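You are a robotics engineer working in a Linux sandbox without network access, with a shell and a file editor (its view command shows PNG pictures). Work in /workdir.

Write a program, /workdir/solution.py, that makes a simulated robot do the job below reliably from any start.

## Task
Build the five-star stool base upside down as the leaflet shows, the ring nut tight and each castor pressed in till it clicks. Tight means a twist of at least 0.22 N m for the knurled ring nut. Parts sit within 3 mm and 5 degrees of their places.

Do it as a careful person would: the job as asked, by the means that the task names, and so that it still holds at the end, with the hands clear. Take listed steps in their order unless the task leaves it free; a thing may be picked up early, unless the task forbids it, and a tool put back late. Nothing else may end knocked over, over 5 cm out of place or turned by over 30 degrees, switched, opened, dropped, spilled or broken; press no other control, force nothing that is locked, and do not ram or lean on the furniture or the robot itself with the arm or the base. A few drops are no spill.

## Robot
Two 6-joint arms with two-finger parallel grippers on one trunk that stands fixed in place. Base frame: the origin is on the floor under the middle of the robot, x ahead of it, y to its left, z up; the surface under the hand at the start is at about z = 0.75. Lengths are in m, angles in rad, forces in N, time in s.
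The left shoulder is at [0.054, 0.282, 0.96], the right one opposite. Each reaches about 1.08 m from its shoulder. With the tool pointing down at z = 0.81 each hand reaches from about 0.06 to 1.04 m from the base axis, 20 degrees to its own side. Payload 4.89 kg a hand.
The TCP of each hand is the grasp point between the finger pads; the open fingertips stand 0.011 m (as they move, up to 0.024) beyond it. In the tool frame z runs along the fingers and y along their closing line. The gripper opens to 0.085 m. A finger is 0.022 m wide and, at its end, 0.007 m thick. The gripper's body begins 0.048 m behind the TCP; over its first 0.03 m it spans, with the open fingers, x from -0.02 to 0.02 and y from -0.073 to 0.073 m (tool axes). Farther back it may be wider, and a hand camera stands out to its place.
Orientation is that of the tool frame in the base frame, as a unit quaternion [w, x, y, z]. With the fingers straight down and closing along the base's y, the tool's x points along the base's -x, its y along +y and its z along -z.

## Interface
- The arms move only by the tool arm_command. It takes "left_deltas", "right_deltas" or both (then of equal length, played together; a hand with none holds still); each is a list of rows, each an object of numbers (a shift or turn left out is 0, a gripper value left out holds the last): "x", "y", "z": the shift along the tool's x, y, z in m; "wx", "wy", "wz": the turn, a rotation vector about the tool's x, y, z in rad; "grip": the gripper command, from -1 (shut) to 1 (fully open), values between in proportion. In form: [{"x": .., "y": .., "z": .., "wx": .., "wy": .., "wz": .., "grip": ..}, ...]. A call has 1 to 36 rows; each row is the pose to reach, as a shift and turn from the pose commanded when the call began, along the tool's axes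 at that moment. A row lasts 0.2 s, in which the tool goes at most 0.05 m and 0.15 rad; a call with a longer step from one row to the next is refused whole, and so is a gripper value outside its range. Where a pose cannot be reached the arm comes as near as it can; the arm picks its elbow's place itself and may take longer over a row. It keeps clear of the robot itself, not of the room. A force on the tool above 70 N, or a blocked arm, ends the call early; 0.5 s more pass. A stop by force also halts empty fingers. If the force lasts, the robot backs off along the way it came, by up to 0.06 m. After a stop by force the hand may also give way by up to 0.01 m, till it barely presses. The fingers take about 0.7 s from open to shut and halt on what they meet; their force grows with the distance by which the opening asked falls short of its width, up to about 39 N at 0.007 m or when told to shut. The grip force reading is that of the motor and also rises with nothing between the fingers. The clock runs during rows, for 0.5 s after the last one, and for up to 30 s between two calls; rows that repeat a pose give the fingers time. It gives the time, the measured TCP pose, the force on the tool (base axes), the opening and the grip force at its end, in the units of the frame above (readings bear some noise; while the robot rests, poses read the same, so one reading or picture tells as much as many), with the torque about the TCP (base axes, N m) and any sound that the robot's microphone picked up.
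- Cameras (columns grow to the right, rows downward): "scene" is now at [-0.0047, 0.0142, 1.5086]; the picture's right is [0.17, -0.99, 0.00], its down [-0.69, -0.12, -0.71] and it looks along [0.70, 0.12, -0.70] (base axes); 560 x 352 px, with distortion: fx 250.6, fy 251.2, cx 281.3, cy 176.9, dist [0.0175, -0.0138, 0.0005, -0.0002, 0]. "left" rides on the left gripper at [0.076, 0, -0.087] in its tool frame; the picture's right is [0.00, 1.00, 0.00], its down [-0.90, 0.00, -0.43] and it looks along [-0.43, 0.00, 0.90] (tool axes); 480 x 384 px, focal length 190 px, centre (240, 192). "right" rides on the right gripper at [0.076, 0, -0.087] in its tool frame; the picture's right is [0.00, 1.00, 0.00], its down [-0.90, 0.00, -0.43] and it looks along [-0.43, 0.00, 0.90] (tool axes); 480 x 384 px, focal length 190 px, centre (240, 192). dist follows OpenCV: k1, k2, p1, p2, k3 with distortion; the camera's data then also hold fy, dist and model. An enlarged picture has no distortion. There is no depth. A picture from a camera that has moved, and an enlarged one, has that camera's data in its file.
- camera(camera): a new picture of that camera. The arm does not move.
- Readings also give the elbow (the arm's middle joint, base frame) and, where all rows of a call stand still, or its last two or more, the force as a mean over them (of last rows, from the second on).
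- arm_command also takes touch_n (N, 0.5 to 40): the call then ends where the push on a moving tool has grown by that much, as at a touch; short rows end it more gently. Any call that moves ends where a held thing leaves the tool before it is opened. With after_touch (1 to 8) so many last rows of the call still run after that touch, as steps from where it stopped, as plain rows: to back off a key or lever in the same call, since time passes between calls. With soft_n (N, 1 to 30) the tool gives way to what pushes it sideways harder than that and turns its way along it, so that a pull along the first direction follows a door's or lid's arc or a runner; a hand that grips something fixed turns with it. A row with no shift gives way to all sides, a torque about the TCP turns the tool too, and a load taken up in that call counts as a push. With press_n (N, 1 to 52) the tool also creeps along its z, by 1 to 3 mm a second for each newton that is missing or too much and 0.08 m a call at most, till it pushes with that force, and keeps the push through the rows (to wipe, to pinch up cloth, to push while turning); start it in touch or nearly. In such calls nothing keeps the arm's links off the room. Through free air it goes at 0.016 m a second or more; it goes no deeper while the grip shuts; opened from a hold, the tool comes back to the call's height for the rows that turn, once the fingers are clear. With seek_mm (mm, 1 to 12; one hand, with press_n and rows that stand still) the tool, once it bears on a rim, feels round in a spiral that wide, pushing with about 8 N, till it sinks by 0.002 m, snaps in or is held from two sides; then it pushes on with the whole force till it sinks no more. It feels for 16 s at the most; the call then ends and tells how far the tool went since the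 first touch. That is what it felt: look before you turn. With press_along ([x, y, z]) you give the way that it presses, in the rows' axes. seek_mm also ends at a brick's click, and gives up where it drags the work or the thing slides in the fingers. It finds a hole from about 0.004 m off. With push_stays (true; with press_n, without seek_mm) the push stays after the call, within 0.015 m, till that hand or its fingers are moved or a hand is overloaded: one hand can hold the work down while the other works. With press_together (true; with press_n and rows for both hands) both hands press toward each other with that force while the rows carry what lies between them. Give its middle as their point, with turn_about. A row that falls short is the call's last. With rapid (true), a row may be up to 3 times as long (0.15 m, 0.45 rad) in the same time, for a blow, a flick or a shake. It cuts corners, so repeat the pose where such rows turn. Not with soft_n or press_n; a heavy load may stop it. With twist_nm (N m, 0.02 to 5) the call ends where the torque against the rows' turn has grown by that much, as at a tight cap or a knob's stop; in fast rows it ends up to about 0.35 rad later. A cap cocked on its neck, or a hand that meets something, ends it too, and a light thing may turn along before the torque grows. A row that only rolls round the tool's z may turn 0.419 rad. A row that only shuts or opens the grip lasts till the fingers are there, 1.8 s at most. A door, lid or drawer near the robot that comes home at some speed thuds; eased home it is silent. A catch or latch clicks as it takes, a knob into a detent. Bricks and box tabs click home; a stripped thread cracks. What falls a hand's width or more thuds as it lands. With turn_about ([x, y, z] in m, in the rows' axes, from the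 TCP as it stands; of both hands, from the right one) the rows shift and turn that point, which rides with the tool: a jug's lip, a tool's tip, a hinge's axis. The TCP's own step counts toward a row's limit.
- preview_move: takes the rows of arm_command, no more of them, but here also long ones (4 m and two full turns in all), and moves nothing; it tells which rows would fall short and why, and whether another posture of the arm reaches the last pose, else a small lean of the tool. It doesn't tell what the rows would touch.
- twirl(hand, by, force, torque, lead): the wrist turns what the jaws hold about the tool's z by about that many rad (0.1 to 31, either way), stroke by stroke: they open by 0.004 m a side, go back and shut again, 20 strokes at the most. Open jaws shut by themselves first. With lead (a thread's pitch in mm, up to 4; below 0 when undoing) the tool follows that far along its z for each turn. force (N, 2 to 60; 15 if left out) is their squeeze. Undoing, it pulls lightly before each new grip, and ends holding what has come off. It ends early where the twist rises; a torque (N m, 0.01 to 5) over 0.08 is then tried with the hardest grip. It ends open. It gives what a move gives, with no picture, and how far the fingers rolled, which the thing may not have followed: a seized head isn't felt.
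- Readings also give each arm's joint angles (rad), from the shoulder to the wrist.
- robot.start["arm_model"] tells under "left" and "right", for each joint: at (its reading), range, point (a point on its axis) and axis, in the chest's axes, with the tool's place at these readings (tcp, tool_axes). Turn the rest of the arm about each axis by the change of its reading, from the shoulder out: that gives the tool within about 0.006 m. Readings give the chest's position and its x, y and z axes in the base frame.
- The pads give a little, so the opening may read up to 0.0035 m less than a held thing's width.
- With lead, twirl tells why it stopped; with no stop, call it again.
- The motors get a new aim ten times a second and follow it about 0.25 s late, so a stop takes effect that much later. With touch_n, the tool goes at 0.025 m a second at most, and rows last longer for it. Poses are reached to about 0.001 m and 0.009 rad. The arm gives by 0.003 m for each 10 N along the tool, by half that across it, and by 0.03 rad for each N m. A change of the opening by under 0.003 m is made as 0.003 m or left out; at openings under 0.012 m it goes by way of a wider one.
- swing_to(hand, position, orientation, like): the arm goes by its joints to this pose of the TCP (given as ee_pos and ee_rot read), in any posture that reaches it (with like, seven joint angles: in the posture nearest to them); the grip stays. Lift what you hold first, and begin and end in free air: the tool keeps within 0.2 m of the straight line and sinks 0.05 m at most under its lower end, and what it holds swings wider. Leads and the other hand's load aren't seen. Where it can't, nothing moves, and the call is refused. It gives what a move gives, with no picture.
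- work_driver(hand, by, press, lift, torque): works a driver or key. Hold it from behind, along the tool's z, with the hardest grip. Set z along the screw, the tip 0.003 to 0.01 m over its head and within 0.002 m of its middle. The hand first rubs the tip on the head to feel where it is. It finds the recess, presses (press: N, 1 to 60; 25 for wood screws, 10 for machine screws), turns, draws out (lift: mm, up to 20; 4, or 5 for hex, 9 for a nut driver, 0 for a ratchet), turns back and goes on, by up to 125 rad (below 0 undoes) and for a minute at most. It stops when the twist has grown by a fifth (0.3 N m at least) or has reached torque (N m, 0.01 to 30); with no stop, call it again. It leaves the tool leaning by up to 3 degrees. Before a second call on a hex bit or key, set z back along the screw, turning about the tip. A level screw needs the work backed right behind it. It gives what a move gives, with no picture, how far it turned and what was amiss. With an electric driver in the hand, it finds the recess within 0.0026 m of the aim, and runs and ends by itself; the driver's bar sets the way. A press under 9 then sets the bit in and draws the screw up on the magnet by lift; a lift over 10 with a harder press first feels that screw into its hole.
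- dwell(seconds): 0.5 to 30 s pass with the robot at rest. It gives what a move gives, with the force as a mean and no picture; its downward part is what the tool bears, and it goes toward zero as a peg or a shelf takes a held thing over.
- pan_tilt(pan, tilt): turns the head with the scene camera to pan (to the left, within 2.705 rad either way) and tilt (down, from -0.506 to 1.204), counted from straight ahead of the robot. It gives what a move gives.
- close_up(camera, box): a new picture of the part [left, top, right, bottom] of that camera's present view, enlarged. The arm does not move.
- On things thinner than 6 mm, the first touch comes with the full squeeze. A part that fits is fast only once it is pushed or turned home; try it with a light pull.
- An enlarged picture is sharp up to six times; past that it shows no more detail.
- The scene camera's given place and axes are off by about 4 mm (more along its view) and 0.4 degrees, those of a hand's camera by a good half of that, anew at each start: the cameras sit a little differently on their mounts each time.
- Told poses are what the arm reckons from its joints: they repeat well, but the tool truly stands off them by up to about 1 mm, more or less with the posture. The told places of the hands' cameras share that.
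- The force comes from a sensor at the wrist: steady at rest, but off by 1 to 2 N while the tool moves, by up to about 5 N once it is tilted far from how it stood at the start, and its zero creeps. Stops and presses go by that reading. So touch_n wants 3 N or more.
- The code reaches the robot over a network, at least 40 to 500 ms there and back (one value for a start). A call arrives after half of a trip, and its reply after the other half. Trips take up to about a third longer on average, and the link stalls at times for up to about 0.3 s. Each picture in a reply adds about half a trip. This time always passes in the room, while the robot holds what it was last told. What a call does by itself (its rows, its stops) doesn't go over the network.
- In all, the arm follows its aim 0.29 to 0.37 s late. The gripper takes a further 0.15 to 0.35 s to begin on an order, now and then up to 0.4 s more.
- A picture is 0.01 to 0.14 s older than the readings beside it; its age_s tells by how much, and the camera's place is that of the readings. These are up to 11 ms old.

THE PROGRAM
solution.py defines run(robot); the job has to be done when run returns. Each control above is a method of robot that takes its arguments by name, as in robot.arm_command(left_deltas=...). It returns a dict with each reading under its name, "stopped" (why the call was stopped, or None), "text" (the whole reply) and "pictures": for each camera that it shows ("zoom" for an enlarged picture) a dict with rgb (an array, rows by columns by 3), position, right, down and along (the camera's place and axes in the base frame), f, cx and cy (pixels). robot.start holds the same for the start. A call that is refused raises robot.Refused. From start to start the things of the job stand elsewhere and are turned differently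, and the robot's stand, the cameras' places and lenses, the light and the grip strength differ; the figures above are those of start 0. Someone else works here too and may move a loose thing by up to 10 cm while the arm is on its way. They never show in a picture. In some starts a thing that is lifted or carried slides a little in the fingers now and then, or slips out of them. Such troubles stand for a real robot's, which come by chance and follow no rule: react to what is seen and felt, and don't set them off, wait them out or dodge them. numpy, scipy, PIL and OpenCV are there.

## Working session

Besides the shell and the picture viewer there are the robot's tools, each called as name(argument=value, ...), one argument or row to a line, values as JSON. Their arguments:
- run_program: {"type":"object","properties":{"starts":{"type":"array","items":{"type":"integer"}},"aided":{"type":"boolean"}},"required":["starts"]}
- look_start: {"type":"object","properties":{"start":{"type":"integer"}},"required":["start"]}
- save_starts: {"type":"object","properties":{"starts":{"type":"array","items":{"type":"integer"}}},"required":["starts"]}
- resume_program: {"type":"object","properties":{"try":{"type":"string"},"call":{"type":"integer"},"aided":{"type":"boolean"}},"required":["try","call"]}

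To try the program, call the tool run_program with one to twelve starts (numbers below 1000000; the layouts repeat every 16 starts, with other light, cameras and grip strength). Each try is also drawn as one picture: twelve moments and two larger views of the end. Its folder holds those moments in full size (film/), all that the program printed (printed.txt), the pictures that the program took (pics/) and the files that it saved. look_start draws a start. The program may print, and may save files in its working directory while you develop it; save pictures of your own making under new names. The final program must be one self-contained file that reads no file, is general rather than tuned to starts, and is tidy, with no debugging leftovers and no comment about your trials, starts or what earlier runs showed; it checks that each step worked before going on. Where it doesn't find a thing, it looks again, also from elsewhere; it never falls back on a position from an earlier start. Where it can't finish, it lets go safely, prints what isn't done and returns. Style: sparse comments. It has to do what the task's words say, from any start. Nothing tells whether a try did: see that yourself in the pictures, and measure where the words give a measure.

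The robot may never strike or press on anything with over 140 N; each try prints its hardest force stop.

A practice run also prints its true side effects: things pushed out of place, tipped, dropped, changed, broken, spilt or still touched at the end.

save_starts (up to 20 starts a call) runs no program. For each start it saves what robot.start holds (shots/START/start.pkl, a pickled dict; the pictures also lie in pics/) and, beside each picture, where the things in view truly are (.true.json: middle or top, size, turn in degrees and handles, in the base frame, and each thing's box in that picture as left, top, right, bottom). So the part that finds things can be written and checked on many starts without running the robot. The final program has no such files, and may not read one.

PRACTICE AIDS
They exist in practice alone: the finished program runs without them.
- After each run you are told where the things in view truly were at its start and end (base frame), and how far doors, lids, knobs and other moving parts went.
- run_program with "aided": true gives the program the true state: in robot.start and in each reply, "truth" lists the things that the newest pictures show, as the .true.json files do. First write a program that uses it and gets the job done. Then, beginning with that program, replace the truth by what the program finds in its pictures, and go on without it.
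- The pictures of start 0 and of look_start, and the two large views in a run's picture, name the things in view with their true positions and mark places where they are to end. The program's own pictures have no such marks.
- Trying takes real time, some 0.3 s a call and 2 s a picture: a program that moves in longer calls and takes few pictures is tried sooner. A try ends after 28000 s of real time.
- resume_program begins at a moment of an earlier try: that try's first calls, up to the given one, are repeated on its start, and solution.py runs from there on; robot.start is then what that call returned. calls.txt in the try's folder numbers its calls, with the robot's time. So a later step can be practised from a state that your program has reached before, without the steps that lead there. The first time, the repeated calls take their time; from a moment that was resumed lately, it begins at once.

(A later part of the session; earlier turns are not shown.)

```bash
cd /workdir && cat src/70_job.py
```

```text
# ---------------------------------------------------------------- the job

LEAD = 3.0 / (2 * np.pi)
TIGHT = 0.4
HINGE, BOSS = 40 * X, 193 * X
VIEWPOINTS = [(555, 470, -150), (555, 500, -120), (720, 320, -180), (540, 420, -200), (700, 540, -70), (580, 540, -80)]


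def lifted(pose, height):
    """The tool drawn off upward, in the plane of its pads."""
    return shift(unit(Z - pose[2, 1] * pose[:3, 1]) * height) @ pose


def screw(hand, angle, swing, **options):
    steps = np.linspace(0, angle, int(angle / swing) + 2)[1:]
    return hand.move(*[hand.pose @ shift(Z * a * LEAD) @ turn(Z * a) for a in steps], swing=0.4, **options)


def trailing(castor, tools):
    """These tool poses, once they have swivelled the castor to trail away from the hub."""
    outward, trail = castor.seat.parent.seat.parent.pose[:3, 0], castor.pose[:3, 0]
    return about(castor.pose[:3, 3], Z * np.arctan2(np.cross(trail, outward)[2], trail @ outward)) @ tools


def skew(leg):
    """How far a leg is swung out of the middle of its slot's play."""
    x, y, _ = apply(inv(leg.seat.parent.pose @ leg.seat.place) @ leg.pose, BOSS) - HINGE
    return np.arctan2(y, x)


def seems_seated(thing, seat):
    error = inv(seat.parent.pose @ seat.place) @ thing.pose
    return (norm(error[:2, 3]) < 7 and error[2, 3] < 7 and tilt_of(error) < 12 * DEG
            and (thing.shape is not LEG or error[0, 0] > 0.99))


def require(condition, trouble):
    if not condition:
        raise Setback(trouble)
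    return condition


def require_seated(thing, condition):
    if not condition:
        thing.seat, thing.home = None, False
        raise Setback(f'a {thing.shape.name} is not in its seat')


class Job:
    def __init__(self, robot):
        self.robot = robot
        self.hands = self.left, self.right = Hand(robot, 'left', 1), Hand(robot, 'right', -1)
        self.bench = Bench()
        self.planner = Planner(self.bench, self.hands)
        self.doubts = 1
        self.viewpoints = cycle(VIEWPOINTS)

    # moving

    def travel(self, hand, goal, gap=None):
        """Goes to the goal, as low as what lies on the way allows."""
        path = hand.route(goal)
        for height in np.arange(path[:, 2, 3].min(), 1100, 8):
            path[:, 2, 3] = np.maximum(path[:, 2, 3], height)
            room = self.planner.clearance(hand, path, max(gap or 0, hand.gap), [hand.load]).min()
            if hand.load:
                room = min(room, self.bench.room(apply(path @ hand.hold, hand.load.shape.hull), [hand.load]).min())
            if room > (16 if hand.load else 30):
                break
        require(hand.move(path[0], *path[::3], path[-1], goal, gap=gap), 'the way was not clear')

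    def park(self, hand, parked=True):
        """Takes the hand out to its side or back in, passing before the bench."""
        if hand.parked != parked:
            self.travel(hand, shift(400, 50 + 220 * hand.side, 1150) @ DOWN)
            if parked:
                self.travel(hand, shift(410, 50 + 670 * hand.side, 1150) @ DOWN)
            hand.parked = parked

    def use(self, hand):
        self.park(self.right if hand is self.left else self.left)
        self.park(hand, False)

    def release(self, hand, opening):
        hand.load = None
        hand.grip(opening)
        hand.move(lifted(hand.pose, 45), pace=25)

    # looking

    def view_from(self, hand, place, target=None, tilt=-10):
        tool = shift(place) @ tilted(tilt) @ shift(-hand.camera[:3, 3])
        self.travel(hand, tool if target is None else self.planner.eased(hand, tool, target), OPEN)

    def overview(self):
        """Wide and enlarged pictures of the whole bench, each time from other viewpoints."""
        wide, tiles = [], []
        x, *across = next(self.viewpoints)
        for hand, y, middle in sorted(zip(self.hands, across, (490, -130)), key=lambda entry: entry[0].parked):
            self.park(hand, False)
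            self.view_from(hand, (x, y, 1446 - 0.3 * x), tilt=x / 16 - 45)
            wide.append(hand.look())
            hand.cast = wide[-1].cast()
            tiles += [hand.look(np.array([(ahead, middle + side + half, TABLE + 20) for half in (-215, 215)]))
                      for ahead in (625, 900) for side in (-160, 160)]
        return wide, tiles

    def survey(self, counts):
        """Looks over the whole bench, forgets the parts that have gone, and finds so many of each."""
        bench, (wide, tiles) = self.bench, self.overview()
        for shape in LEG_BOARD, CASTOR_BOARD:
            require(bench.find(shape, 1, wide), f'the {shape.name} was not found')
        bench.find(LEAFLET, 1, wide)
        for thing in bench.loose(*KIT):
            if fit(thing.shape, thing.pose, best_views(tiles + wide, thing.shape, thing.pose), LEVEL).score < 0.7:
                bench.things.remove(thing)
        for effort, shape in product(range(3), sorted(counts, key=lambda shape: -shape.radius)):
            if effort < 2 or self.doubts > 1 and shape is self.planner.due and not bench.loose(shape):
                bench.find(shape, counts[shape], tiles + wide, effort)

    def check_star(self):
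        """Finds again what is built so far."""
        self.use(self.left)
        centre = self.bench.seated(HUB)[0].middle
        self.view_from(self.left, (centre[0] - 70, centre[1], 1200))
        view = self.left.look(centre + disc(300, 100))
        require(self.bench.follow_star(view), 'the base was not found')
        for leg in self.bench.seated(LEG):
            self.measure(leg, view, FLAT)

    def measure(self, thing, view, spread=FREE, doubt=2.5):
        match = self.bench.match(thing, view, spread)
        expected = thing.home and norm(apply(match.pose, thing.shape.middle) - thing.middle) < doubt
        found = match.score > (0.42 if expected else 0.62)
        if found:
            self.bench.displace(thing, match.pose)
        return found

    def inspect(self, hand, thing, spread=FREE):
        return self.measure(thing, hand.look(around(thing.middle, thing.shape.radius + 12)), spread)

    def search_near(self, thing):
        """Looks round the place where the thing was, and gives what it finds of that kind."""
        hand = min(self.hands, key=lambda hand: norm(thing.middle - hand.base) + 150 * hand.parked)
        shape, count = thing.shape, len(self.bench.all(thing.shape))
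        self.use(hand)
        self.view_from(hand, thing.middle + (-110, 0, 330), thing.middle)
        self.bench.things.remove(thing)
        views = [hand.look(thing.middle + disc(130 + shape.radius, 20))]
        require(any(self.bench.find(shape, count, views, effort) for effort in range(3)),
                f'a {shape.name} is not where it was')
        return self.bench.things[-1]

    def calibrate(self, hand, shape):
        """Finds how the camera sits on its mount, from views of one part from several sides."""
        things = require(self.bench.loose(shape), f'a {shape.name} was not found')
        thing = min(things, key=lambda it: norm(it.middle - hand.base) + 300 * len(self.bench.failures(it)))
        views, poses = [], []
        self.use(hand)
        self.bench.mishaps.append(shift(thing.middle))
        for yaw, tilt in (100, 10), (0, 20), (-100, 10), (0, -15):
            tool = shift(thing.middle) @ turn(Z * yaw * DEG) @ tilted(tilt) @ shift(-FOCUS)
            self.travel(hand, self.planner.eased(hand, tool, thing.middle), OPEN)
            views.append(hand.look(around(thing.middle, thing.shape.radius + 10)))
            require(self.measure(thing, views[-1]), f'a {thing.shape.name} is not where it was')
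            poses.append(thing.pose)
        match = fit_mount(shape, poses, views)
        log('mount', hand.name, hand.mount[:3, 3], rotvec(hand.mount) / DEG, match.score, match.pose[:3, 3])  # DEV
        if match.score < 0.8:
            hand.mount = np.eye(4)
            raise Setback('the views do not agree')
        hand.calibrated = True
        self.bench.mishaps.pop()

    # handling

    def approach(self, things):
        """Brings a hand over one of the things, and gives the plan that a close look bears out."""
        plan = require(self.planner.plan(things) or self.planner.plan([self.search_near(things[0])]),
                       f'no way to take a {things[0].shape.name}')
        for attempt in range(5):
            hand, thing = plan.hand, plan.thing
            self.use(hand)
            self.bench.mishaps.append(thing.pose @ plan.grip.pose)
            self.travel(hand, lifted(thing.pose @ plan.grip.pose, 55), plan.opening)
            if seen := self.inspect(hand, thing) and self.bench.vacant(thing):
                self.bench.mishaps.pop()
            else:
                thing = self.search_near(thing)
            plan = require(self.planner.plan([thing]), f'no way to take a {thing.shape.name}')
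            change = inv(hand.pose) @ lifted(thing.pose @ plan.grip.pose, 55)
            if seen and (plan.hand, plan.thing) == (hand, thing) and (norm(rotvec(change)) < 0.4 or attempt > 1):
                return plan
        raise Setback(f'a {things[0].shape.name} keeps moving')

    def grasp(self, hand, thing, tool, width, opening):
        """Shuts the fingers on the thing. Gives the upward force that the empty hand read."""
        if norm(rotvec(inv(hand.pose) @ tool)) > 0.4:
            self.travel(hand, lifted(tool, 50), opening)
        hand.move(lifted(tool, 48), gap=opening)
        idle = hand.force[2]
        require(hand.move(tool, touch_n=8) and hand.at(tool), f'the fingers did not get round a {thing.shape.name}')
        hand.grip(0)
        log('  grip', hand.gap, width, hand.force)  # DEV
        require(abs(hand.gap - width) < 4.5, f'the fingers missed a {thing.shape.name}')
        return idle

    def lift(self, hand, idle):
        """Lifts the held part. If its weight tells that something hangs on, it is lowered and eased up again."""
        shape, start = hand.load.shape, hand.pose
        for pace in 5, 2, 1:
            if hand.move(shift(Z * 24) @ start, pace=pace) and idle - hand.force[2] < shape.heft:
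                log('  heft', shape.name, pace, idle - hand.force[2])  # DEV
                return
            log('  heft', shape.name, pace, idle - hand.force[2], 'HEAVY')  # DEV
            hand.move(start, pace=8)
        self.release(hand, hand.gap + 14)
        raise Setback(f'a {shape.name} is stuck')

    def carry(self, things):
        plan = self.approach(things)
        hand, thing, grip = plan.hand, plan.thing, plan.grip
        log('carry', thing.shape.name, hand.name, 'cost', plan.cost, thing.middle, 'to', 'seat' if plan.seat else 'spot', plan.goal[:3, 3], 'tilts', 180 - tilt_of(thing.pose @ grip.pose) / DEG, 180 - tilt_of(plan.goal @ grip.pose) / DEG)  # DEV
        self.bench.mishaps.append(thing.pose @ grip.pose)
        idle = self.grasp(hand, thing, thing.pose @ grip.pose, grip.width, plan.opening)
        hand.load, hand.hold, hand.source = thing, inv(grip.pose), thing.pose
        self.lift(hand, idle)
        if plan.seat:
            self.insert(plan)
        else:
            self.set_down(hand, plan.goal)
            if thing.shape is HUB:
                thing.seat, thing.home = Seat(None, plan.goal), True
            elif thing.shape is LEG:
                self.search_near(thing)
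        self.bench.mishaps.pop()

    def set_down(self, hand, pose):
        """Lays the held part down, making up for how it has turned in the fingers as far as the arm can."""
        thing, shape = hand.load, hand.load.shape
        self.travel(hand, shift(Z * 20) @ pose @ inv(hand.hold))
        self.inspect(hand, thing)
        hand.hold = inv(hand.pose) @ thing.pose
        for share in 0, 0.5, 1:
            goal = about(apply(pose, shape.middle), share * rotvec(thing.pose @ inv(pose))) @ pose
            tool = shift(Z * (shape.bottom(pose) - shape.bottom(goal))) @ goal @ inv(hand.hold)
            if np.isfinite(self.planner.effort(hand, tool[None], hand.gap, [thing])[0]):
                break
        log('  lay', share, rotvec(thing.pose @ inv(pose)) / DEG)  # DEV
        hand.move(shift(Z * 8) @ tool)
        hand.move(shift(Z * -1.5) @ tool, touch_n=4)
        self.release(hand, hand.gap + 14)
        thing.pose = pose

    def line_up(self, hand, seat):
        """Sets the held part just over its seat, with both in one picture. Gives the pose that it is to reach.
        After the first look the part may hide its seat, so only small corrections of that are believed."""
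        thing, parent = hand.load, seat.parent
        spread = STEADY if parent.shape is SLEEVE else FLAT
        for look in range(4):
            mouth = apply(parent.pose @ seat.place, Z * 20)
            view = hand.look(np.vstack([around(thing.middle, thing.shape.radius + 6),
                                        around(mouth, 30 if thing.shape in (SLEEVE, CASTOR) else 65)]))
            require(self.measure(thing, view), f'a {thing.shape.name} shifted in the fingers')
            hand.hold = inv(hand.pose) @ thing.pose
            if look == 0:
                require(self.measure(parent, view, spread), f'the {parent.shape.name} is not where it was')
            else:
                pose, score, _ = self.bench.match(parent, view, spread)
                if score > 0.55 and norm(apply(pose @ seat.place, Z * 20) - mouth) < 1.5:
                    self.bench.displace(parent, pose)
            goal = parent.pose @ seat.place
            if thing.shape is not LEG:
                goal = shift(goal[:3, 3]) @ turn(bend(thing.pose[:3, 2], Z)) @ attitude_of(thing.pose)
            over = shift(Z * (thing.shape.stroke + 4)) @ goal
            close = apart(thing.shape, thing.pose, over) < 3
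            log('  off', thing.pose[:3, 3] - goal[:3, 3], rotvec(inv(goal) @ thing.pose) / DEG)  # DEV
            require(hand.align(over @ inv(hand.hold)), f'a {thing.shape.name} could not be lined up')
            if close:
                break
        return goal

    @staticmethod
    def lower(hand, goal):
        """Lets the held part down gently. Tells whether it went in as far as the fingers can take it."""
        thing, weight = hand.load, hand.force[2]
        hand.move(shift(Z * (-6 if thing.shape is NUT else -10)) @ hand.pose, pace=3.5)
        log('  enter', thing.pose[:3, 3] - goal[:3, 3], hand.force, weight)  # DEV
        if hand.force[2] - weight > 4:
            return False
        for touch in 6, 7, 9:
            hand.move(shift(Z * (goal[2, 3] - thing.pose[2, 3] - 2)) @ hand.pose, touch_n=touch)
            log('  down', thing.pose[:3, 3] - goal[:3, 3], hand.force)  # DEV
            if thing.pose[2, 3] - goal[2, 3] < thing.shape.proud:
                return True
        return False

    def insert(self, plan):
        hand, thing, shape, goal = plan.hand, plan.thing, plan.thing.shape, plan.goal
        above = shift(Z * (shape.stroke + 16))
        self.travel(hand, above @ goal @ inv(hand.hold))
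        for nudge in 0, 0, 1.8, -1.8:
            goal = self.line_up(hand, plan.seat)
            if nudge:
                hand.move(shift(unit((goal - hand.pose @ hand.camera)[:2, 3]) * nudge, 0) @ hand.pose)
            if self.lower(hand, goal):
                break
            hand.move(above @ goal @ inv(hand.hold), pace=10)
        else:
            raise Setback(f'a {shape.name} would not go in')
        thing.seat, thing.home = plan.seat, shape is CASTOR and hand.clicked
        if (plan.grip is PRESS_GRIP and not thing.home and tilt_of(hand.pose) > 174 * DEG
                and self.planner.strain(hand, trailing(thing, hand.pose[None])) < 9):
            return self.press(hand, thing)
        self.release(hand, plan.grip.width + 10)
        if shape not in (NUT, CASTOR):
            self.confirm(hand, thing, goal)

    def confirm(self, hand, thing, goal):
        """Checks by sight that the part sits fully down in its seat."""
        thing.pose = goal
        view = hand.look(around(thing.middle, thing.shape.radius + 12))
        seated, free = (self.bench.match(thing, view, spread) for spread in (FLAT, FREE))
        rise = apply(free.pose, thing.shape.middle)[2] - thing.middle[2]
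        thing.home = (seated.score > max(0.55, free.score - 0.15) and apart(thing.shape, seated.pose, goal) < 5
                      and (free.score < seated.score + 0.04 or rise < 2.5))
        thing.pose = seated.pose if thing.home else free.pose
        require_seated(thing, thing.home)

    def recheck(self, thing):
        """Takes a close look at a part that seems to sit in its seat."""
        hand, goal = self.left, thing.seat.parent.pose @ thing.seat.place
        tool = shift(apply(goal, thing.shape.middle) + Z * 70) @ turn(Z * len(self.bench.failures(thing))) @ DOWN
        self.use(hand)
        self.travel(hand, tool, OPEN)
        self.confirm(hand, thing, goal)

    def grip_nut(self, nut):
        """Takes the nut with the wrist wound back. Gives how far it will surely turn, and the idle twist reading."""
        hand, plate, grip = self.left, nut.seat.parent, GRIPS[NUT][0]

        def start():
            tool = shift(nut.pose[:3, 3]) @ grip.pose
            return tool @ turn(Z * (hand.posture(tool[None]).roll[0] - 2.8))

        self.travel(hand, lifted(start(), 20), 72)
        view = hand.look(around(plate.middle + Z * 8, 56))
        require(self.measure(plate, view, FLAT), 'the base is not where it was')
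        require_seated(nut, self.measure(nut, view))
        require(hand.align(start()), 'the fingers did not get round the nut')
        idle = hand.torque[2]
        hand.grip(0)
        log('  nut', (nut.pose[2, 3] - plate.pose[2, 3] - 16.5) / LEAD, hand.gap, hand.force, hand.torque)  # DEV
        require(abs(hand.gap - grip.width) < 4.5, 'the fingers missed the nut')
        return (nut.pose[2, 3] - plate.pose[2, 3] - 16.5) / LEAD, idle

    def run_down(self, nut):
        """Turns the nut stroke by stroke, slowly near the end, till it bears on the plate."""
        hand = self.left
        self.use(hand)
        for _ in range(8):
            free, _ = self.grip_nut(nut)
            quick, height = np.clip(free, 0.1, 5.2), hand.pose[2, 3]
            easy = screw(hand, quick, 0.14, twist_nm=0.25) and screw(hand, 5.3 - quick, 0.06, twist_nm=0.25)
            nut.pose = shift(Z * (hand.pose[2, 3] - height)) @ nut.pose
            self.release(hand, 72)
            if free < 0.5 or not easy:
                return require(free < 7, 'the nut binds')
        raise Setback('the nut does not run down')

    def brace(self):
        """Sets the right hand's fingers loosely round a leg, so that the base can't turn along with the nut."""
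        hand = self.right
        leg, grip, opening = require(self.planner.fork(hand), 'no way to hold the base')
        self.park(hand, False)
        self.travel(hand, lifted(leg.pose @ grip.pose, 55), opening)
        view = hand.look(around(leg.middle, LEG.radius + 12))
        pose, score, _ = self.bench.match(leg, view, LEVEL)
        if score > 0.5:
            hand.lower_sight(np.clip(pose[2, 3] - TABLE, -5, 5))
        require(self.measure(leg, view, FLAT, doubt=5), 'the base is not where it was')
        tool = leg.pose @ grip.pose
        hand.move(lifted(tool, 30))
        require(hand.move(tool, touch_n=8) and hand.at(tool), 'the fingers did not get round a leg')
        hand.grip(grip.width)
        log('  fork', hand.gap, hand.force, tool[:3, 3])  # DEV

    def tighten(self, nut):
        """Runs the nut down, and turns it on in small steps till the twist stays high."""
        hand, twists = self.left, [0, 0]
        self.run_down(nut)
        self.check_star()
        self.brace()
        _, idle = self.grip_nut(nut)
        screw(hand, 2.0, 0.02, twist_nm=0.15)
        log('  snug', hand.force, hand.torque[2] - idle, hand.posture(hand.pose[None]).roll * 100)  # DEV
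        while not nut.home and len(twists) < 30 and twists[-1] < 3 * TIGHT:
            screw(hand, 0.012, 0.02)
            twists.append(hand.torque[2] - idle)
            log('  twist', hand.force, twists[-1], hand.posture(hand.pose[None]).roll * 100, hand.pose[:3, 3])  # DEV
            nut.home = min(twists[-3:]) > TIGHT
        self.let_go()
        require(nut.home, 'the nut is not tight')
        self.check_star()

    def hover(self, castor):
        """Brings the left hand over a castor in its sleeve. Gives the grip to use, if the castor is there."""
        hand, sleeve = self.left, castor.seat.parent
        self.use(hand)
        castor.pose = shift(apply(sleeve.pose, Z * 6)) @ turn(bend(castor.pose[:3, 2], Z)) @ attitude_of(castor.pose)
        grips = np.array(spins(180)) @ PRESS_GRIP.pose
        tools = castor.pose @ grips
        first, last = (np.abs(hand.posture(poses).roll) > 2.85 for poses in (tools, trailing(castor, tools)))
        grip = grips[np.argmin(4 * first + 2 * last + (0, 1))]
        self.travel(hand, lifted(castor.pose @ grip, 55), 70)
        expected = castor.pose
        if self.inspect(hand, castor, LEVEL) and norm(castor.pose[:3, 3] - expected[:3, 3]) < 10:
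            return grip

    def regrip(self, castor):
        """Takes a castor that stands loose in its sleeve from straight above, and presses it."""
        hand, grip = self.left, self.hover(castor)
        require_seated(castor, grip is not None)
        self.grasp(hand, castor, castor.pose @ grip, PRESS_GRIP.width, 70)
        hand.load, hand.hold = castor, inv(grip)
        self.press(hand, castor)

    def press(self, hand, castor):
        """Swivels the held castor to trail outward, if need be in two grips, and presses it till it clicks."""
        tool = trailing(castor, hand.pose)
        roll = hand.posture(tool[None]).roll[0]
        beyond = roll - np.clip(roll, -2.95, 2.95)
        hand.move(*hand.route(tool @ turn(Z * beyond))[3::3], twist_nm=0.3)
        log('  swivelled', castor.pose[:3, 3] - castor.seat.parent.pose[:3, 3], hand.force, hand.torque, 'beyond', beyond / DEG, 'short', rotvec(inv(hand.pose) @ tool)[2] / DEG, 'skew', hand.pose[:3, 1] @ castor.seat.parent.seat.parent.pose[:3, 0] / DEG)  # DEV
        if abs(beyond) > 2 * DEG:
            return self.release(hand, 66)
        depth = castor.seat.parent.pose[2, 3] + castor.seat.place[2, 3]
        for force in 12, 20, 26, 32, 38, 44, 50:
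            hand.move(*[hand.pose] * 6, press_n=force)
            log('  press', force, castor.pose[:3, 3] - castor.seat.parent.pose[:3, 3], hand.force)  # DEV
            castor.home = hand.clicked
            if castor.home or castor.pose[2, 3] < depth - 9:
                break
        self.release(hand, 66)
        castor.pose[2, 3] = depth
        require(castor.home, 'a castor did not click')

    def gauge(self):
        """Measures the hub and the legs from one viewpoint."""
        hand, hub = self.left, self.bench.seated(HUB)[0]
        self.check_star()
        pose, score, _ = self.bench.match(hub, hand.look(around(hub.middle, HUB.radius + 6)), FLAT)
        require(score > 0.45 and all(self.inspect(hand, leg, FLAT) for leg in self.bench.seated(LEG)),
                'the legs could not be measured')
        hub.pose = pose
        log('  gauge', score, np.arctan2(pose[1, 0], pose[0, 0]) / DEG, [(round(np.arctan2(leg.pose[1, 0], leg.pose[0, 0]) / DEG, 1), round(skew(leg) / DEG, 2)) for leg in self.bench.seated(LEG)])  # DEV

    def swing(self, castor):
        """Takes a leg by its castor, and swings it to the middle of its play."""
        hand, leg, grip = self.left, castor.seat.parent.seat.parent, self.hover(castor)
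        require(grip is not None, 'a castor is not where it was')
        self.grasp(hand, castor, castor.pose @ grip, PRESS_GRIP.width, 70)
        move = about(apply(leg.pose, HINGE), Z * -skew(leg))
        log('  straight', skew(leg) / DEG, castor.pose[:3, 3] - apply(leg.pose, BOSS))  # DEV
        hand.align(move @ hand.pose)
        log('  swung', hand.force, hand.torque)  # DEV
        self.bench.displace(leg, move @ leg.pose)
        self.release(hand, 66)

    # the order of work

    def let_go(self):
        """Lays down whatever a hand holds, and draws the hands off."""
        for hand in self.hands:
            if hand.load and hand.gap > 5 and not hand.load.seat:
                self.set_down(hand, hand.source)
            elif hand.load or hand.pose[2, 3] < 950:
                self.release(hand, hand.gap + 12)

    def take_stock(self):
        self.let_go()
        if not self.left.calibrated:
            self.survey({HUB: 1, CASTOR: 3})
            self.calibrate(self.right, CASTOR)
            self.calibrate(self.left, HUB)
            self.bench.things.clear()
        if self.bench.seated(HUB):
            self.check_star()
        self.survey(KIT)
        self.doubts = 0

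    def advance(self, shape):
        """Takes the next step toward having all parts of that shape home."""
        bench, planner = self.bench, self.planner
        planner.due = shape
        if self.doubts:
            self.take_stock()
        for thing, seat in product(bench.loose(shape), bench.open_seats(shape)):
            if seems_seated(thing, seat) and len(bench.failures(thing)) < 2:
                thing.seat = seat
                bench.mishaps.append(shift(thing.middle))
        for thing in bench.seated(shape):
            if not thing.home:
                return {NUT: self.tighten, CASTOR: self.regrip}.get(shape, self.recheck)(thing)
        things = require(bench.loose(shape), f'a {shape.name} was not found')
        if shape is HUB:
            planner.choose_site()
        self.carry(shape in (HUB, LEG) and planner.in_the_way() or things)

    def lacking(self, shape):
        return KIT[shape] - sum(thing.home for thing in self.bench.seated(shape))

    def build(self):
        for shape in KIT:
            setbacks = []
            for _ in range(50):
                lacking = self.lacking(shape)
                if not lacking or self.doubts > 7:
                    break
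                try:
                    self.advance(shape)
                    checkpoint(self)  # DEV
                except (Setback, self.robot.Refused) as trouble:
                    print(f'Trying again: {trouble}.')
                    log('SETBACK', trouble)  # DEV
                    setbacks.append(lacking)
                    self.doubts = setbacks.count(lacking)
            if self.lacking(shape):
                return False
        return True

    def even_out(self):
        """Sets each leg straight in its slot, since the nut leaves it some play. Tells whether all are."""
        for attempt in range(6):
            try:
                self.let_go()
                self.gauge()
                askew = [castor for castor in self.bench.seated(CASTOR)
                         if abs(skew(castor.seat.parent.seat.parent)) > (0.5 + 0.1 * attempt) * DEG]
                if not askew:
                    return True
                for castor in askew:
                    self.swing(castor)
            except (Setback, self.robot.Refused) as trouble:
                print(f'Trying again: {trouble}.')
                log('SETBACK', trouble)  # DEV
        return False

    def finish(self):
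        for _ in range(3):
            try:
                self.let_go()
                for hand in self.hands:
                    self.park(hand)
                return
            except (Setback, self.robot.Refused) as trouble:
                print(f'Trying again: {trouble}.')


def run(robot):
    job = Job(robot)
    done = job.build() and job.even_out()
    job.finish()
    undone = [f'fitting {job.lacking(shape)} x {shape.name}' for shape in KIT if job.lacking(shape)]
    print('The base is built.' if done else 'Not done: ' + ', '.join(undone or ['setting the legs straight']))
```

```bash
cd /workdir && cat src/60_plan.py
```

```text
# ---------------------------------------------------------------- grips and their choice

Grip = namedtuple('Grip', 'pose width cost')
Plan = namedtuple('Plan', 'cost hand thing grip opening seat goal')


def pinch(contact, attitude, width, depth, cost=0.0, aside=0.0):
    """A grip, in the part's frame, whose fingertips reach that deep past the point of contact."""
    return Grip(shift(contact) @ attitude @ shift(aside, 0, depth - fingertip(width)), width, cost)


def tilted(degrees):
    return DOWN @ turn(Y * degrees * DEG)


def rim_grips(width, height, floor, cost=0.0):
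    return [pinch(Z * height, spin @ tilted(tilt), width,
                  (height - floor - 11 * abs(np.sin(tilt * DEG))) / np.cos(tilt * DEG), cost + abs(tilt) / 20)
            for spin in spins(15) for tilt in (0, -10, 10, -20, 20, -30, 30, -40, 40)]


def leg_grips():
    """Grips from above, shallow ones for a leg that has fallen over, and lengthwise on the boss of a crowded one."""
    for x, tilt, flip in product((105, 88, 125), (0, -15, 15, -30, 30), spins(180)):
        half, height, cost = LEG.half_width(x), LEG.height(x), abs(x - 105) / 30 + abs(tilt) / 20
        yield pinch((x, 0, 19), tilted(tilt) @ flip, 28.3, 11, cost)
        for roll, y, z, width in (-84, half, height / 2, height), (84, -half, height / 2, height), (180, 0, 0, 28.3):
            yield pinch((x, y, z), turn(X * roll * DEG) @ tilted(tilt) @ flip, width, 5.5, cost)
    for tilt, yaw, flip in product((0, -15, 15), (90, 70, 110), spins(180)):
        attitude = turn(Z * yaw * DEG) @ tilted(tilt) @ flip
        yield pinch((193, 0, 30), attitude, 30.5, 3 - abs(tilt) / 7, 5 + (abs(tilt) + abs(yaw - 90)) / 15)


def sleeve_grips():
    """Grips end to end, on the tube of a sleeve that stands on its head, and on the flange."""
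    for spin, side in product(spins(10), (-1, 1)):
        yield pinch(Z * 11.75, spin @ turn(X * side * 90 * DEG), 23.5, 1, 2)
    for spin, tilt in product(spins(15), range(-170, 181, 10)):
        if abs(tilt) > 130:
            yield pinch(Z * 9, spin @ tilted(tilt), 16, 4)
        elif abs(tilt) > 25:
            yield from (pinch(Z * 21.75, spin @ tilted(tilt), 23, 3.5, aside=aside) for aside in (0, -2, 2))
        else:
            yield pinch(Z * 21.75, spin @ tilted(tilt), 23, 5)


def keeps_off(grip, points):
    return min(Gripper(grip.width + play).distance(grip.pose, points).min() for play in (0, 18)) > 2


def stem_grips():
    """Grips for a castor whose wheels have rolled out of reach."""
    grips = [pinch(Z * 5.5, spin @ tilted(tilt), 10.8, 6, 6) for spin in spins(15) for tilt in range(90, 271, 15)]
    return [grip for grip in grips if keeps_off(grip, CASTOR.hull[CASTOR.hull[:, 2] > 18])]


def tread_grips():
    """Grips across the wheels' rims, for a castor that lies on its side."""
    stem = np.vstack([ring(9.2 if z > 18 else 5.5, z)[:, :3] for z in range(0, 43, 3)])
    for face, bearing, tilt, depth, flip in product((-1, 1), range(-180, 180, 20), (0, 15, 30, 42, 52),
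                                                    (12, 2), spins(180)):
        skew = min(abs(bearing), 180 - abs(bearing))
        if skew <= 60:
            attitude = turn(Y * bearing * DEG) @ turn(X * face * 90 * DEG) @ turn(Z * face * 90 * DEG)
            closing = attitude[:3, 1] * -np.sign(attitude[2, 1].round(3))
            hood, other = 29.3 * np.cos(max(8 - skew, 0) * DEG), max(29.3 * np.cos((8 + skew) * DEG), 25)
            grip = pinch(CASTOR.middle + closing * (hood - other) / 2, attitude @ tilted(tilt) @ flip,
                         hood + other, depth, 1.5 + skew / 60 + (12 - depth) / 20)
            if keeps_off(grip, stem):
                yield grip


PRESS_GRIP = pinch(Z * 58, DOWN, 49, 15)
FORKS = [pinch((x, 0, 24), tilted(tilt) @ turn(Z * np.pi), 2 * LEG.half_width(x) + 4.5, 9)
         for x in (160, 145) for tilt in (25, 32, 40)]
GRIPS = {
    HUB: rim_grips(44.8, 54, 41),
    LEG: [*leg_grips()],
    PLATE: rim_grips(55.4, 12, 5.5),
    NUT: rim_grips(56.5, 10, 3) + rim_grips(56.5, 10, 5.5, 1.0),
    SLEEVE: [*sleeve_grips()],
    CASTOR: [PRESS_GRIP, *tread_grips(), *stem_grips(),
             *(pinch(CASTOR.middle, spin @ tilted(tilt), 49, 13, 1 + side)
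               for side, spin in enumerate(spins(180)) for tilt in range(-162, 163, 9))],
}


def squared_up(thing):
    """The thing's pose; a round one's is turned about its axis till its y axis is level."""
    z = thing.pose[:3, 2]
    if not thing.shape.round or norm(z[:2]) < 0.05:
        return thing.pose
    y = unit(np.cross(Z, z))
    return frame(np.cross(y, z), y, z, thing.pose[:3, 3])


def blind(hand, shape, grip):
    """Whether the hand's camera could not line the held part up with its seat."""
    eye = apply(grip.pose, hand.camera[:3, 3])
    if shape is LEG:
        return eye[0] > grip.pose[0, 3] or grip.pose[0, 3] > 150
    if shape is SLEEVE:
        return not 28 * DEG < np.arccos(unit(eye)[2]) < 50 * DEG
    return shape is CASTOR and CASTOR.hides(ring(11.5, -4)[:, :3], eye).mean() > 0.4


class Planner:
    def __init__(self, bench, hands):
        self.bench, self.hands = bench, hands
        self.site = self.due = None

    def clearance(self, hand, poses, gap, skip=()):
        balls = Gripper(gap).balls
        return np.minimum(self.bench.room(apply(poses, balls[:, :3]), skip, balls[:, 3]).min(axis=1),
                          self.bench.room(hand.posture(poses).links, skip, 68.0).min(axis=1))

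    def strain(self, hand, poses, rise=50):
        """How awkward these poses are for the arm; infinite where it can't work in them."""
        low, high = hand.posture(poses), hand.posture(shift(Z * rise) @ poses)
        slack, tilt = np.minimum(low.slack, high.slack), np.pi - tilt_of(poses)
        cost = (tilt / 0.7) ** 2 + np.maximum(1 - slack / 40, 0) + np.maximum(np.abs(low.roll) - 2.4, 0) * 2
        front, right, *_ = self.bench.insets(low.links)
        # What stands beside the bench is unknown, so the links stay over the bench or before it.
        clear = np.all((right > 48) | (front < -46), axis=1)
        return np.where(clear & (slack > 8) & (np.abs(low.roll) < 2.95) & (tilt < 56 * DEG), cost, np.inf)

    def eased(self, hand, tool, pivot):
        """The pose, leant about the pivot as far as it takes to suit the arm."""
        tools = shift(pivot) @ np.array(leans(*range(4, 50, 4))) @ shift(-pivot) @ tool
        return require(list(tools[np.isfinite(self.strain(hand, tools, 20))]), 'a place is out of reach')[0]

    def effort(self, hand, poses, width, skip):
        """The cost of opening and shutting round that width at each pose, and the opening to use."""
        cost, opening = self.strain(hand, poses), np.zeros(len(poses))
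        able = np.isfinite(cost)
        if able.any():
            shut, narrow, wide = (self.clearance(hand, poses[able], width + play, skip) for play in (0, 8, 18))
            roomy = wide > np.minimum(shut, 4)
            room = np.minimum(shut, narrow)
            cost[able] += np.where(room > 1, 3 / np.maximum(room, 1), np.inf) + 0.5 * ~roomy
            opening[able] = width + np.where(roomy, 18, 8)
        return cost, opening

    def picks(self, hand, thing):
        """Plans without a goal yet, cheapest first."""
        grips = GRIPS[thing.shape]
        thing.pose = squared_up(thing)
        poses = thing.pose @ np.array([grip.pose for grip in grips])
        slant = np.abs(poses[:, 2, 1])
        keep = np.flatnonzero(slant < (0.2 if thing.shape.round else 0.45))
        plans = []
        for width in {grips[k].width for k in keep}:
            alike = [k for k in keep if grips[k].width == width]
            cost, opening = self.effort(hand, poses[alike], width, [thing])
            cost += 2 * slant[alike] + np.maximum(-poses[alike, 2, 0], 0) + hand.parked
            for tool in self.bench.failures(thing):
                cost += 3 + 3 * np.all(np.abs((poses[alike] * tool)[:, :3, 1:3].sum(axis=1)) > 0.93, axis=1)
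            cost += 0.1 * np.abs(hand.posture(poses[alike]).roll - hand.posture(hand.pose[None]).roll)
            plans += [Plan(c + grips[k].cost, hand, thing, grips[k], o, None, None)
                      for k, c, o in zip(alike, cost, opening) if np.isfinite(c)]
        return sorted(plans, key=lambda plan: plan.cost)

    def best(self, things, goals):
        """The cheapest plan for one of the things and one of the goals, each a cost, a seat and a pose."""
        best = Plan(np.inf, *[None] * 6)
        picks = [pick for hand in self.hands for thing in things for pick in self.picks(hand, thing) if goals]
        costs = np.array([cost for cost, _, _ in goals])
        poses = np.array([shift(Z * 10 * bool(seat)) @ pose for _, seat, pose in goals])
        for pick in sorted(picks, key=lambda plan: plan.cost):
            if pick.cost >= best.cost:
                break
            if goals[0][1] and blind(pick.hand, pick.thing.shape, pick.grip):
                continue
            hand, tools = pick.hand, poses @ pick.grip.pose
            roll = hand.posture(tools).roll - hand.posture((pick.thing.pose @ pick.grip.pose)[None]).roll
            across = -hand.side * poses[:, 1, 3] * (goals[0][1] is not None)
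            base = pick.cost + costs + 0.1 * np.abs(roll) + (across - across.min()) / 250
            least = base + self.strain(hand, tools)
            hopeful = [k for k in np.argsort(least)[:24] if least[k] < best.cost - 0.3]
            if hopeful:
                cost = base[hopeful] + self.effort(hand, tools[hopeful], pick.grip.width, [pick.thing])[0]
                if cost.min() < best.cost:
                    _, seat, goal = goals[hopeful[cost.argmin()]]
                    best = pick._replace(cost=cost.min(), seat=seat, goal=goal)
        return best if best.hand else None

    def fork(self, hand):
        """A leg on the hand's side of the star that it can hold, with the grip and the opening."""
        legs = sorted(self.bench.seated(LEG), key=lambda leg: -hand.side * leg.middle[1])
        for leg, grip in product(legs[:2], FORKS):
            (cost,), (opening,) = self.effort(hand, (leg.pose @ grip.pose)[None], grip.width, [leg])
            if cost < 3:
                log('  fork cost', cost, opening, leg.pose[:3, 0], 180 - tilt_of(grip.pose) / DEG)  # DEV
                return leg, grip, opening

    def choose_site(self):
        """A place for the star, clear of the boards, where the left hand reaches every leg and socket."""
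        hub, boards = self.bench.all(HUB)[0], self.bench.all(LEG_BOARD, CASTOR_BOARD)
        between = np.mean([board.pose[:3, 3] for board in boards], axis=0)
        front = min(board.hull[:, 0].min() for board in boards)
        sites = [shift(between[0] + x, between[1] + y, TABLE) @ spin
                 for x in range(-80, 1, 10) for y in range(-40, 61, 20) for spin in spins(4, 72)]

        def cost(site):
            legs = site @ np.array(spins(72))
            tools = np.vstack([legs @ GRIPS[LEG][0].pose, legs @ shift(193, 0, 20) @ PRESS_GRIP.pose])
            sockets = apply(legs, (193, 0, 4))
            room = min(board.shape.distance(board.pose, sockets).min() for board in boards)
            return (self.strain(self.hands[0], tools).max() + max(60 - room, 0) / 15
                    + max(front - sockets[:, 0].min(), 0) / 20 + norm(site[:3, 3] - hub.pose[:3, 3]) / 1000)

        self.site = min(sites, key=cost)
        log('site', self.site[:3, 3], rotvec(self.site)[2] / DEG, cost(self.site))  # DEV

    def from_star(self, points):
        """How far the points are from where the whole star stands or is to stand."""
        site = next((hub.pose for hub in self.bench.seated(HUB)), self.site)
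        points = points * (1, 1, 0) + Z * (TABLE + 10)
        return joined(HUB.distance(site, points) - 15, *(LEG.distance(site @ spin, points) for spin in spins(72)))

    def in_the_way(self):
        """Loose parts that lie where the star is to stand; legs only once the others are gone."""
        things = [thing for thing in self.bench.loose(*KIT)
                  if thing.shape is not HUB and self.from_star(thing.hull).min() < 22]
        return [thing for thing in things if thing.shape is not LEG] or things

    def seats(self, shape):
        """The goals that are open to a part of that shape."""
        if shape is HUB:
            return [(0, None, self.site @ spin) for spin in spins(72)]
        return [(0, seat, seat.parent.pose @ seat.place @ spin)
                for seat in self.bench.open_seats(shape) for spin in spins(360 if shape is LEG else 15)]

    def free_places(self, thing):
        """Ways to lay the thing on the bench clear of the star, the cheaper the handier for the left hand."""
        shape, left, taken = thing.shape, self.hands[0], [thing.middle]

        def room(points):
            points = points * (1, 1, 0) + Z * TABLE
            gaps = [other.shape.distance(other.pose, points + Z * z)
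                    for other in self.bench.things for z in (4, 25) if other is not thing]
            return joined(self.from_star(points), *gaps)

        spots = self.site[:3, 3] + disc(320, 20)
        spots = spots[spots[:, 0] > self.site[0, 3] - 150 + shape.radius]
        margins = room(spots) - min(shape.radius, 35)
        costs = 30 / np.maximum(margins, 1) + norm(spots - left.base, axis=1) / 400
        for k in np.argsort(costs):
            if margins[k] > 24 and all(norm(spots[k] - other) > 60 for other in taken):
                taken.append(spots[k])
                for (rest, cost), spin in product(shape.landings, spins(15)):
                    pose = spin @ rest @ shift(-shape.middle)
                    pose = shift(spots[k] - Z * shape.bottom(pose)) @ pose
                    if shape is LEG:
                        upright = shift(spots[k]) @ spin @ shift(-LEG.middle * X)
                        cost += self.strain(left, (upright @ GRIPS[LEG][0].pose)[None])[0]
                    if cost < np.inf and (shape.radius < 35 or room(apply(pose, shape.hull)).min() > 23):
                        yield costs[k] + cost + 2 * unit(spots[k] - left.base) @ pose[:3, 2], None, pose

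    def onward(self, castor, poses):
        """For each pose of the castor, the cost of taking it from there to a seat."""
        costs = np.full(len(poses), 16.0)
        seats = np.array([shift(Z * 10) @ pose for _, _, pose in self.seats(CASTOR)[::2]])
        for hand, grip in product(self.hands, GRIPS[CASTOR]):
            if grip.pose[2, 2] < -0.55 and not blind(hand, CASTOR, grip):
                tools = poses @ grip.pose
                cost = grip.cost + self.effort(hand, seats @ grip.pose, grip.width, [castor])[0].min()
                able = (np.abs(tools[:, 2, 1]) < 0.2) & (cost + self.strain(hand, tools) < costs - 0.5)
                costs[able] = np.minimum(costs[able], cost + self.effort(hand, tools[able], grip.width, [castor])[0])
        return costs

    def aside(self, things):
        """A plan that lays one of the things on a free place."""
        for thing in sorted(things, key=lambda thing: len(self.bench.failures(thing))):
            goals = list(self.free_places(thing))
            if goals and thing.shape is self.due is CASTOR:
                later = self.onward(thing, np.array([pose for _, _, pose in goals]))
                goals = [(cost + more, None, pose) for (cost, _, pose), more in zip(goals, later - later.min())]
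            if plan := self.best([thing], goals):
                return plan

    def neighbours(self, things):
        def nearness(other):
            return min(norm(other.middle - thing.middle) for thing in things)

        return sorted((other for other in self.bench.loose(*KIT) if 0 < nearness(other) < 100), key=nearness)

    def plan(self, things):
        """Takes one of the things to its seat if it is due, or else aside, or else clears a neighbour away."""
        return (things[0].shape is self.due and self.best(things, self.seats(self.due))
                or self.aside(things) or self.aside(self.neighbours(things)))
```

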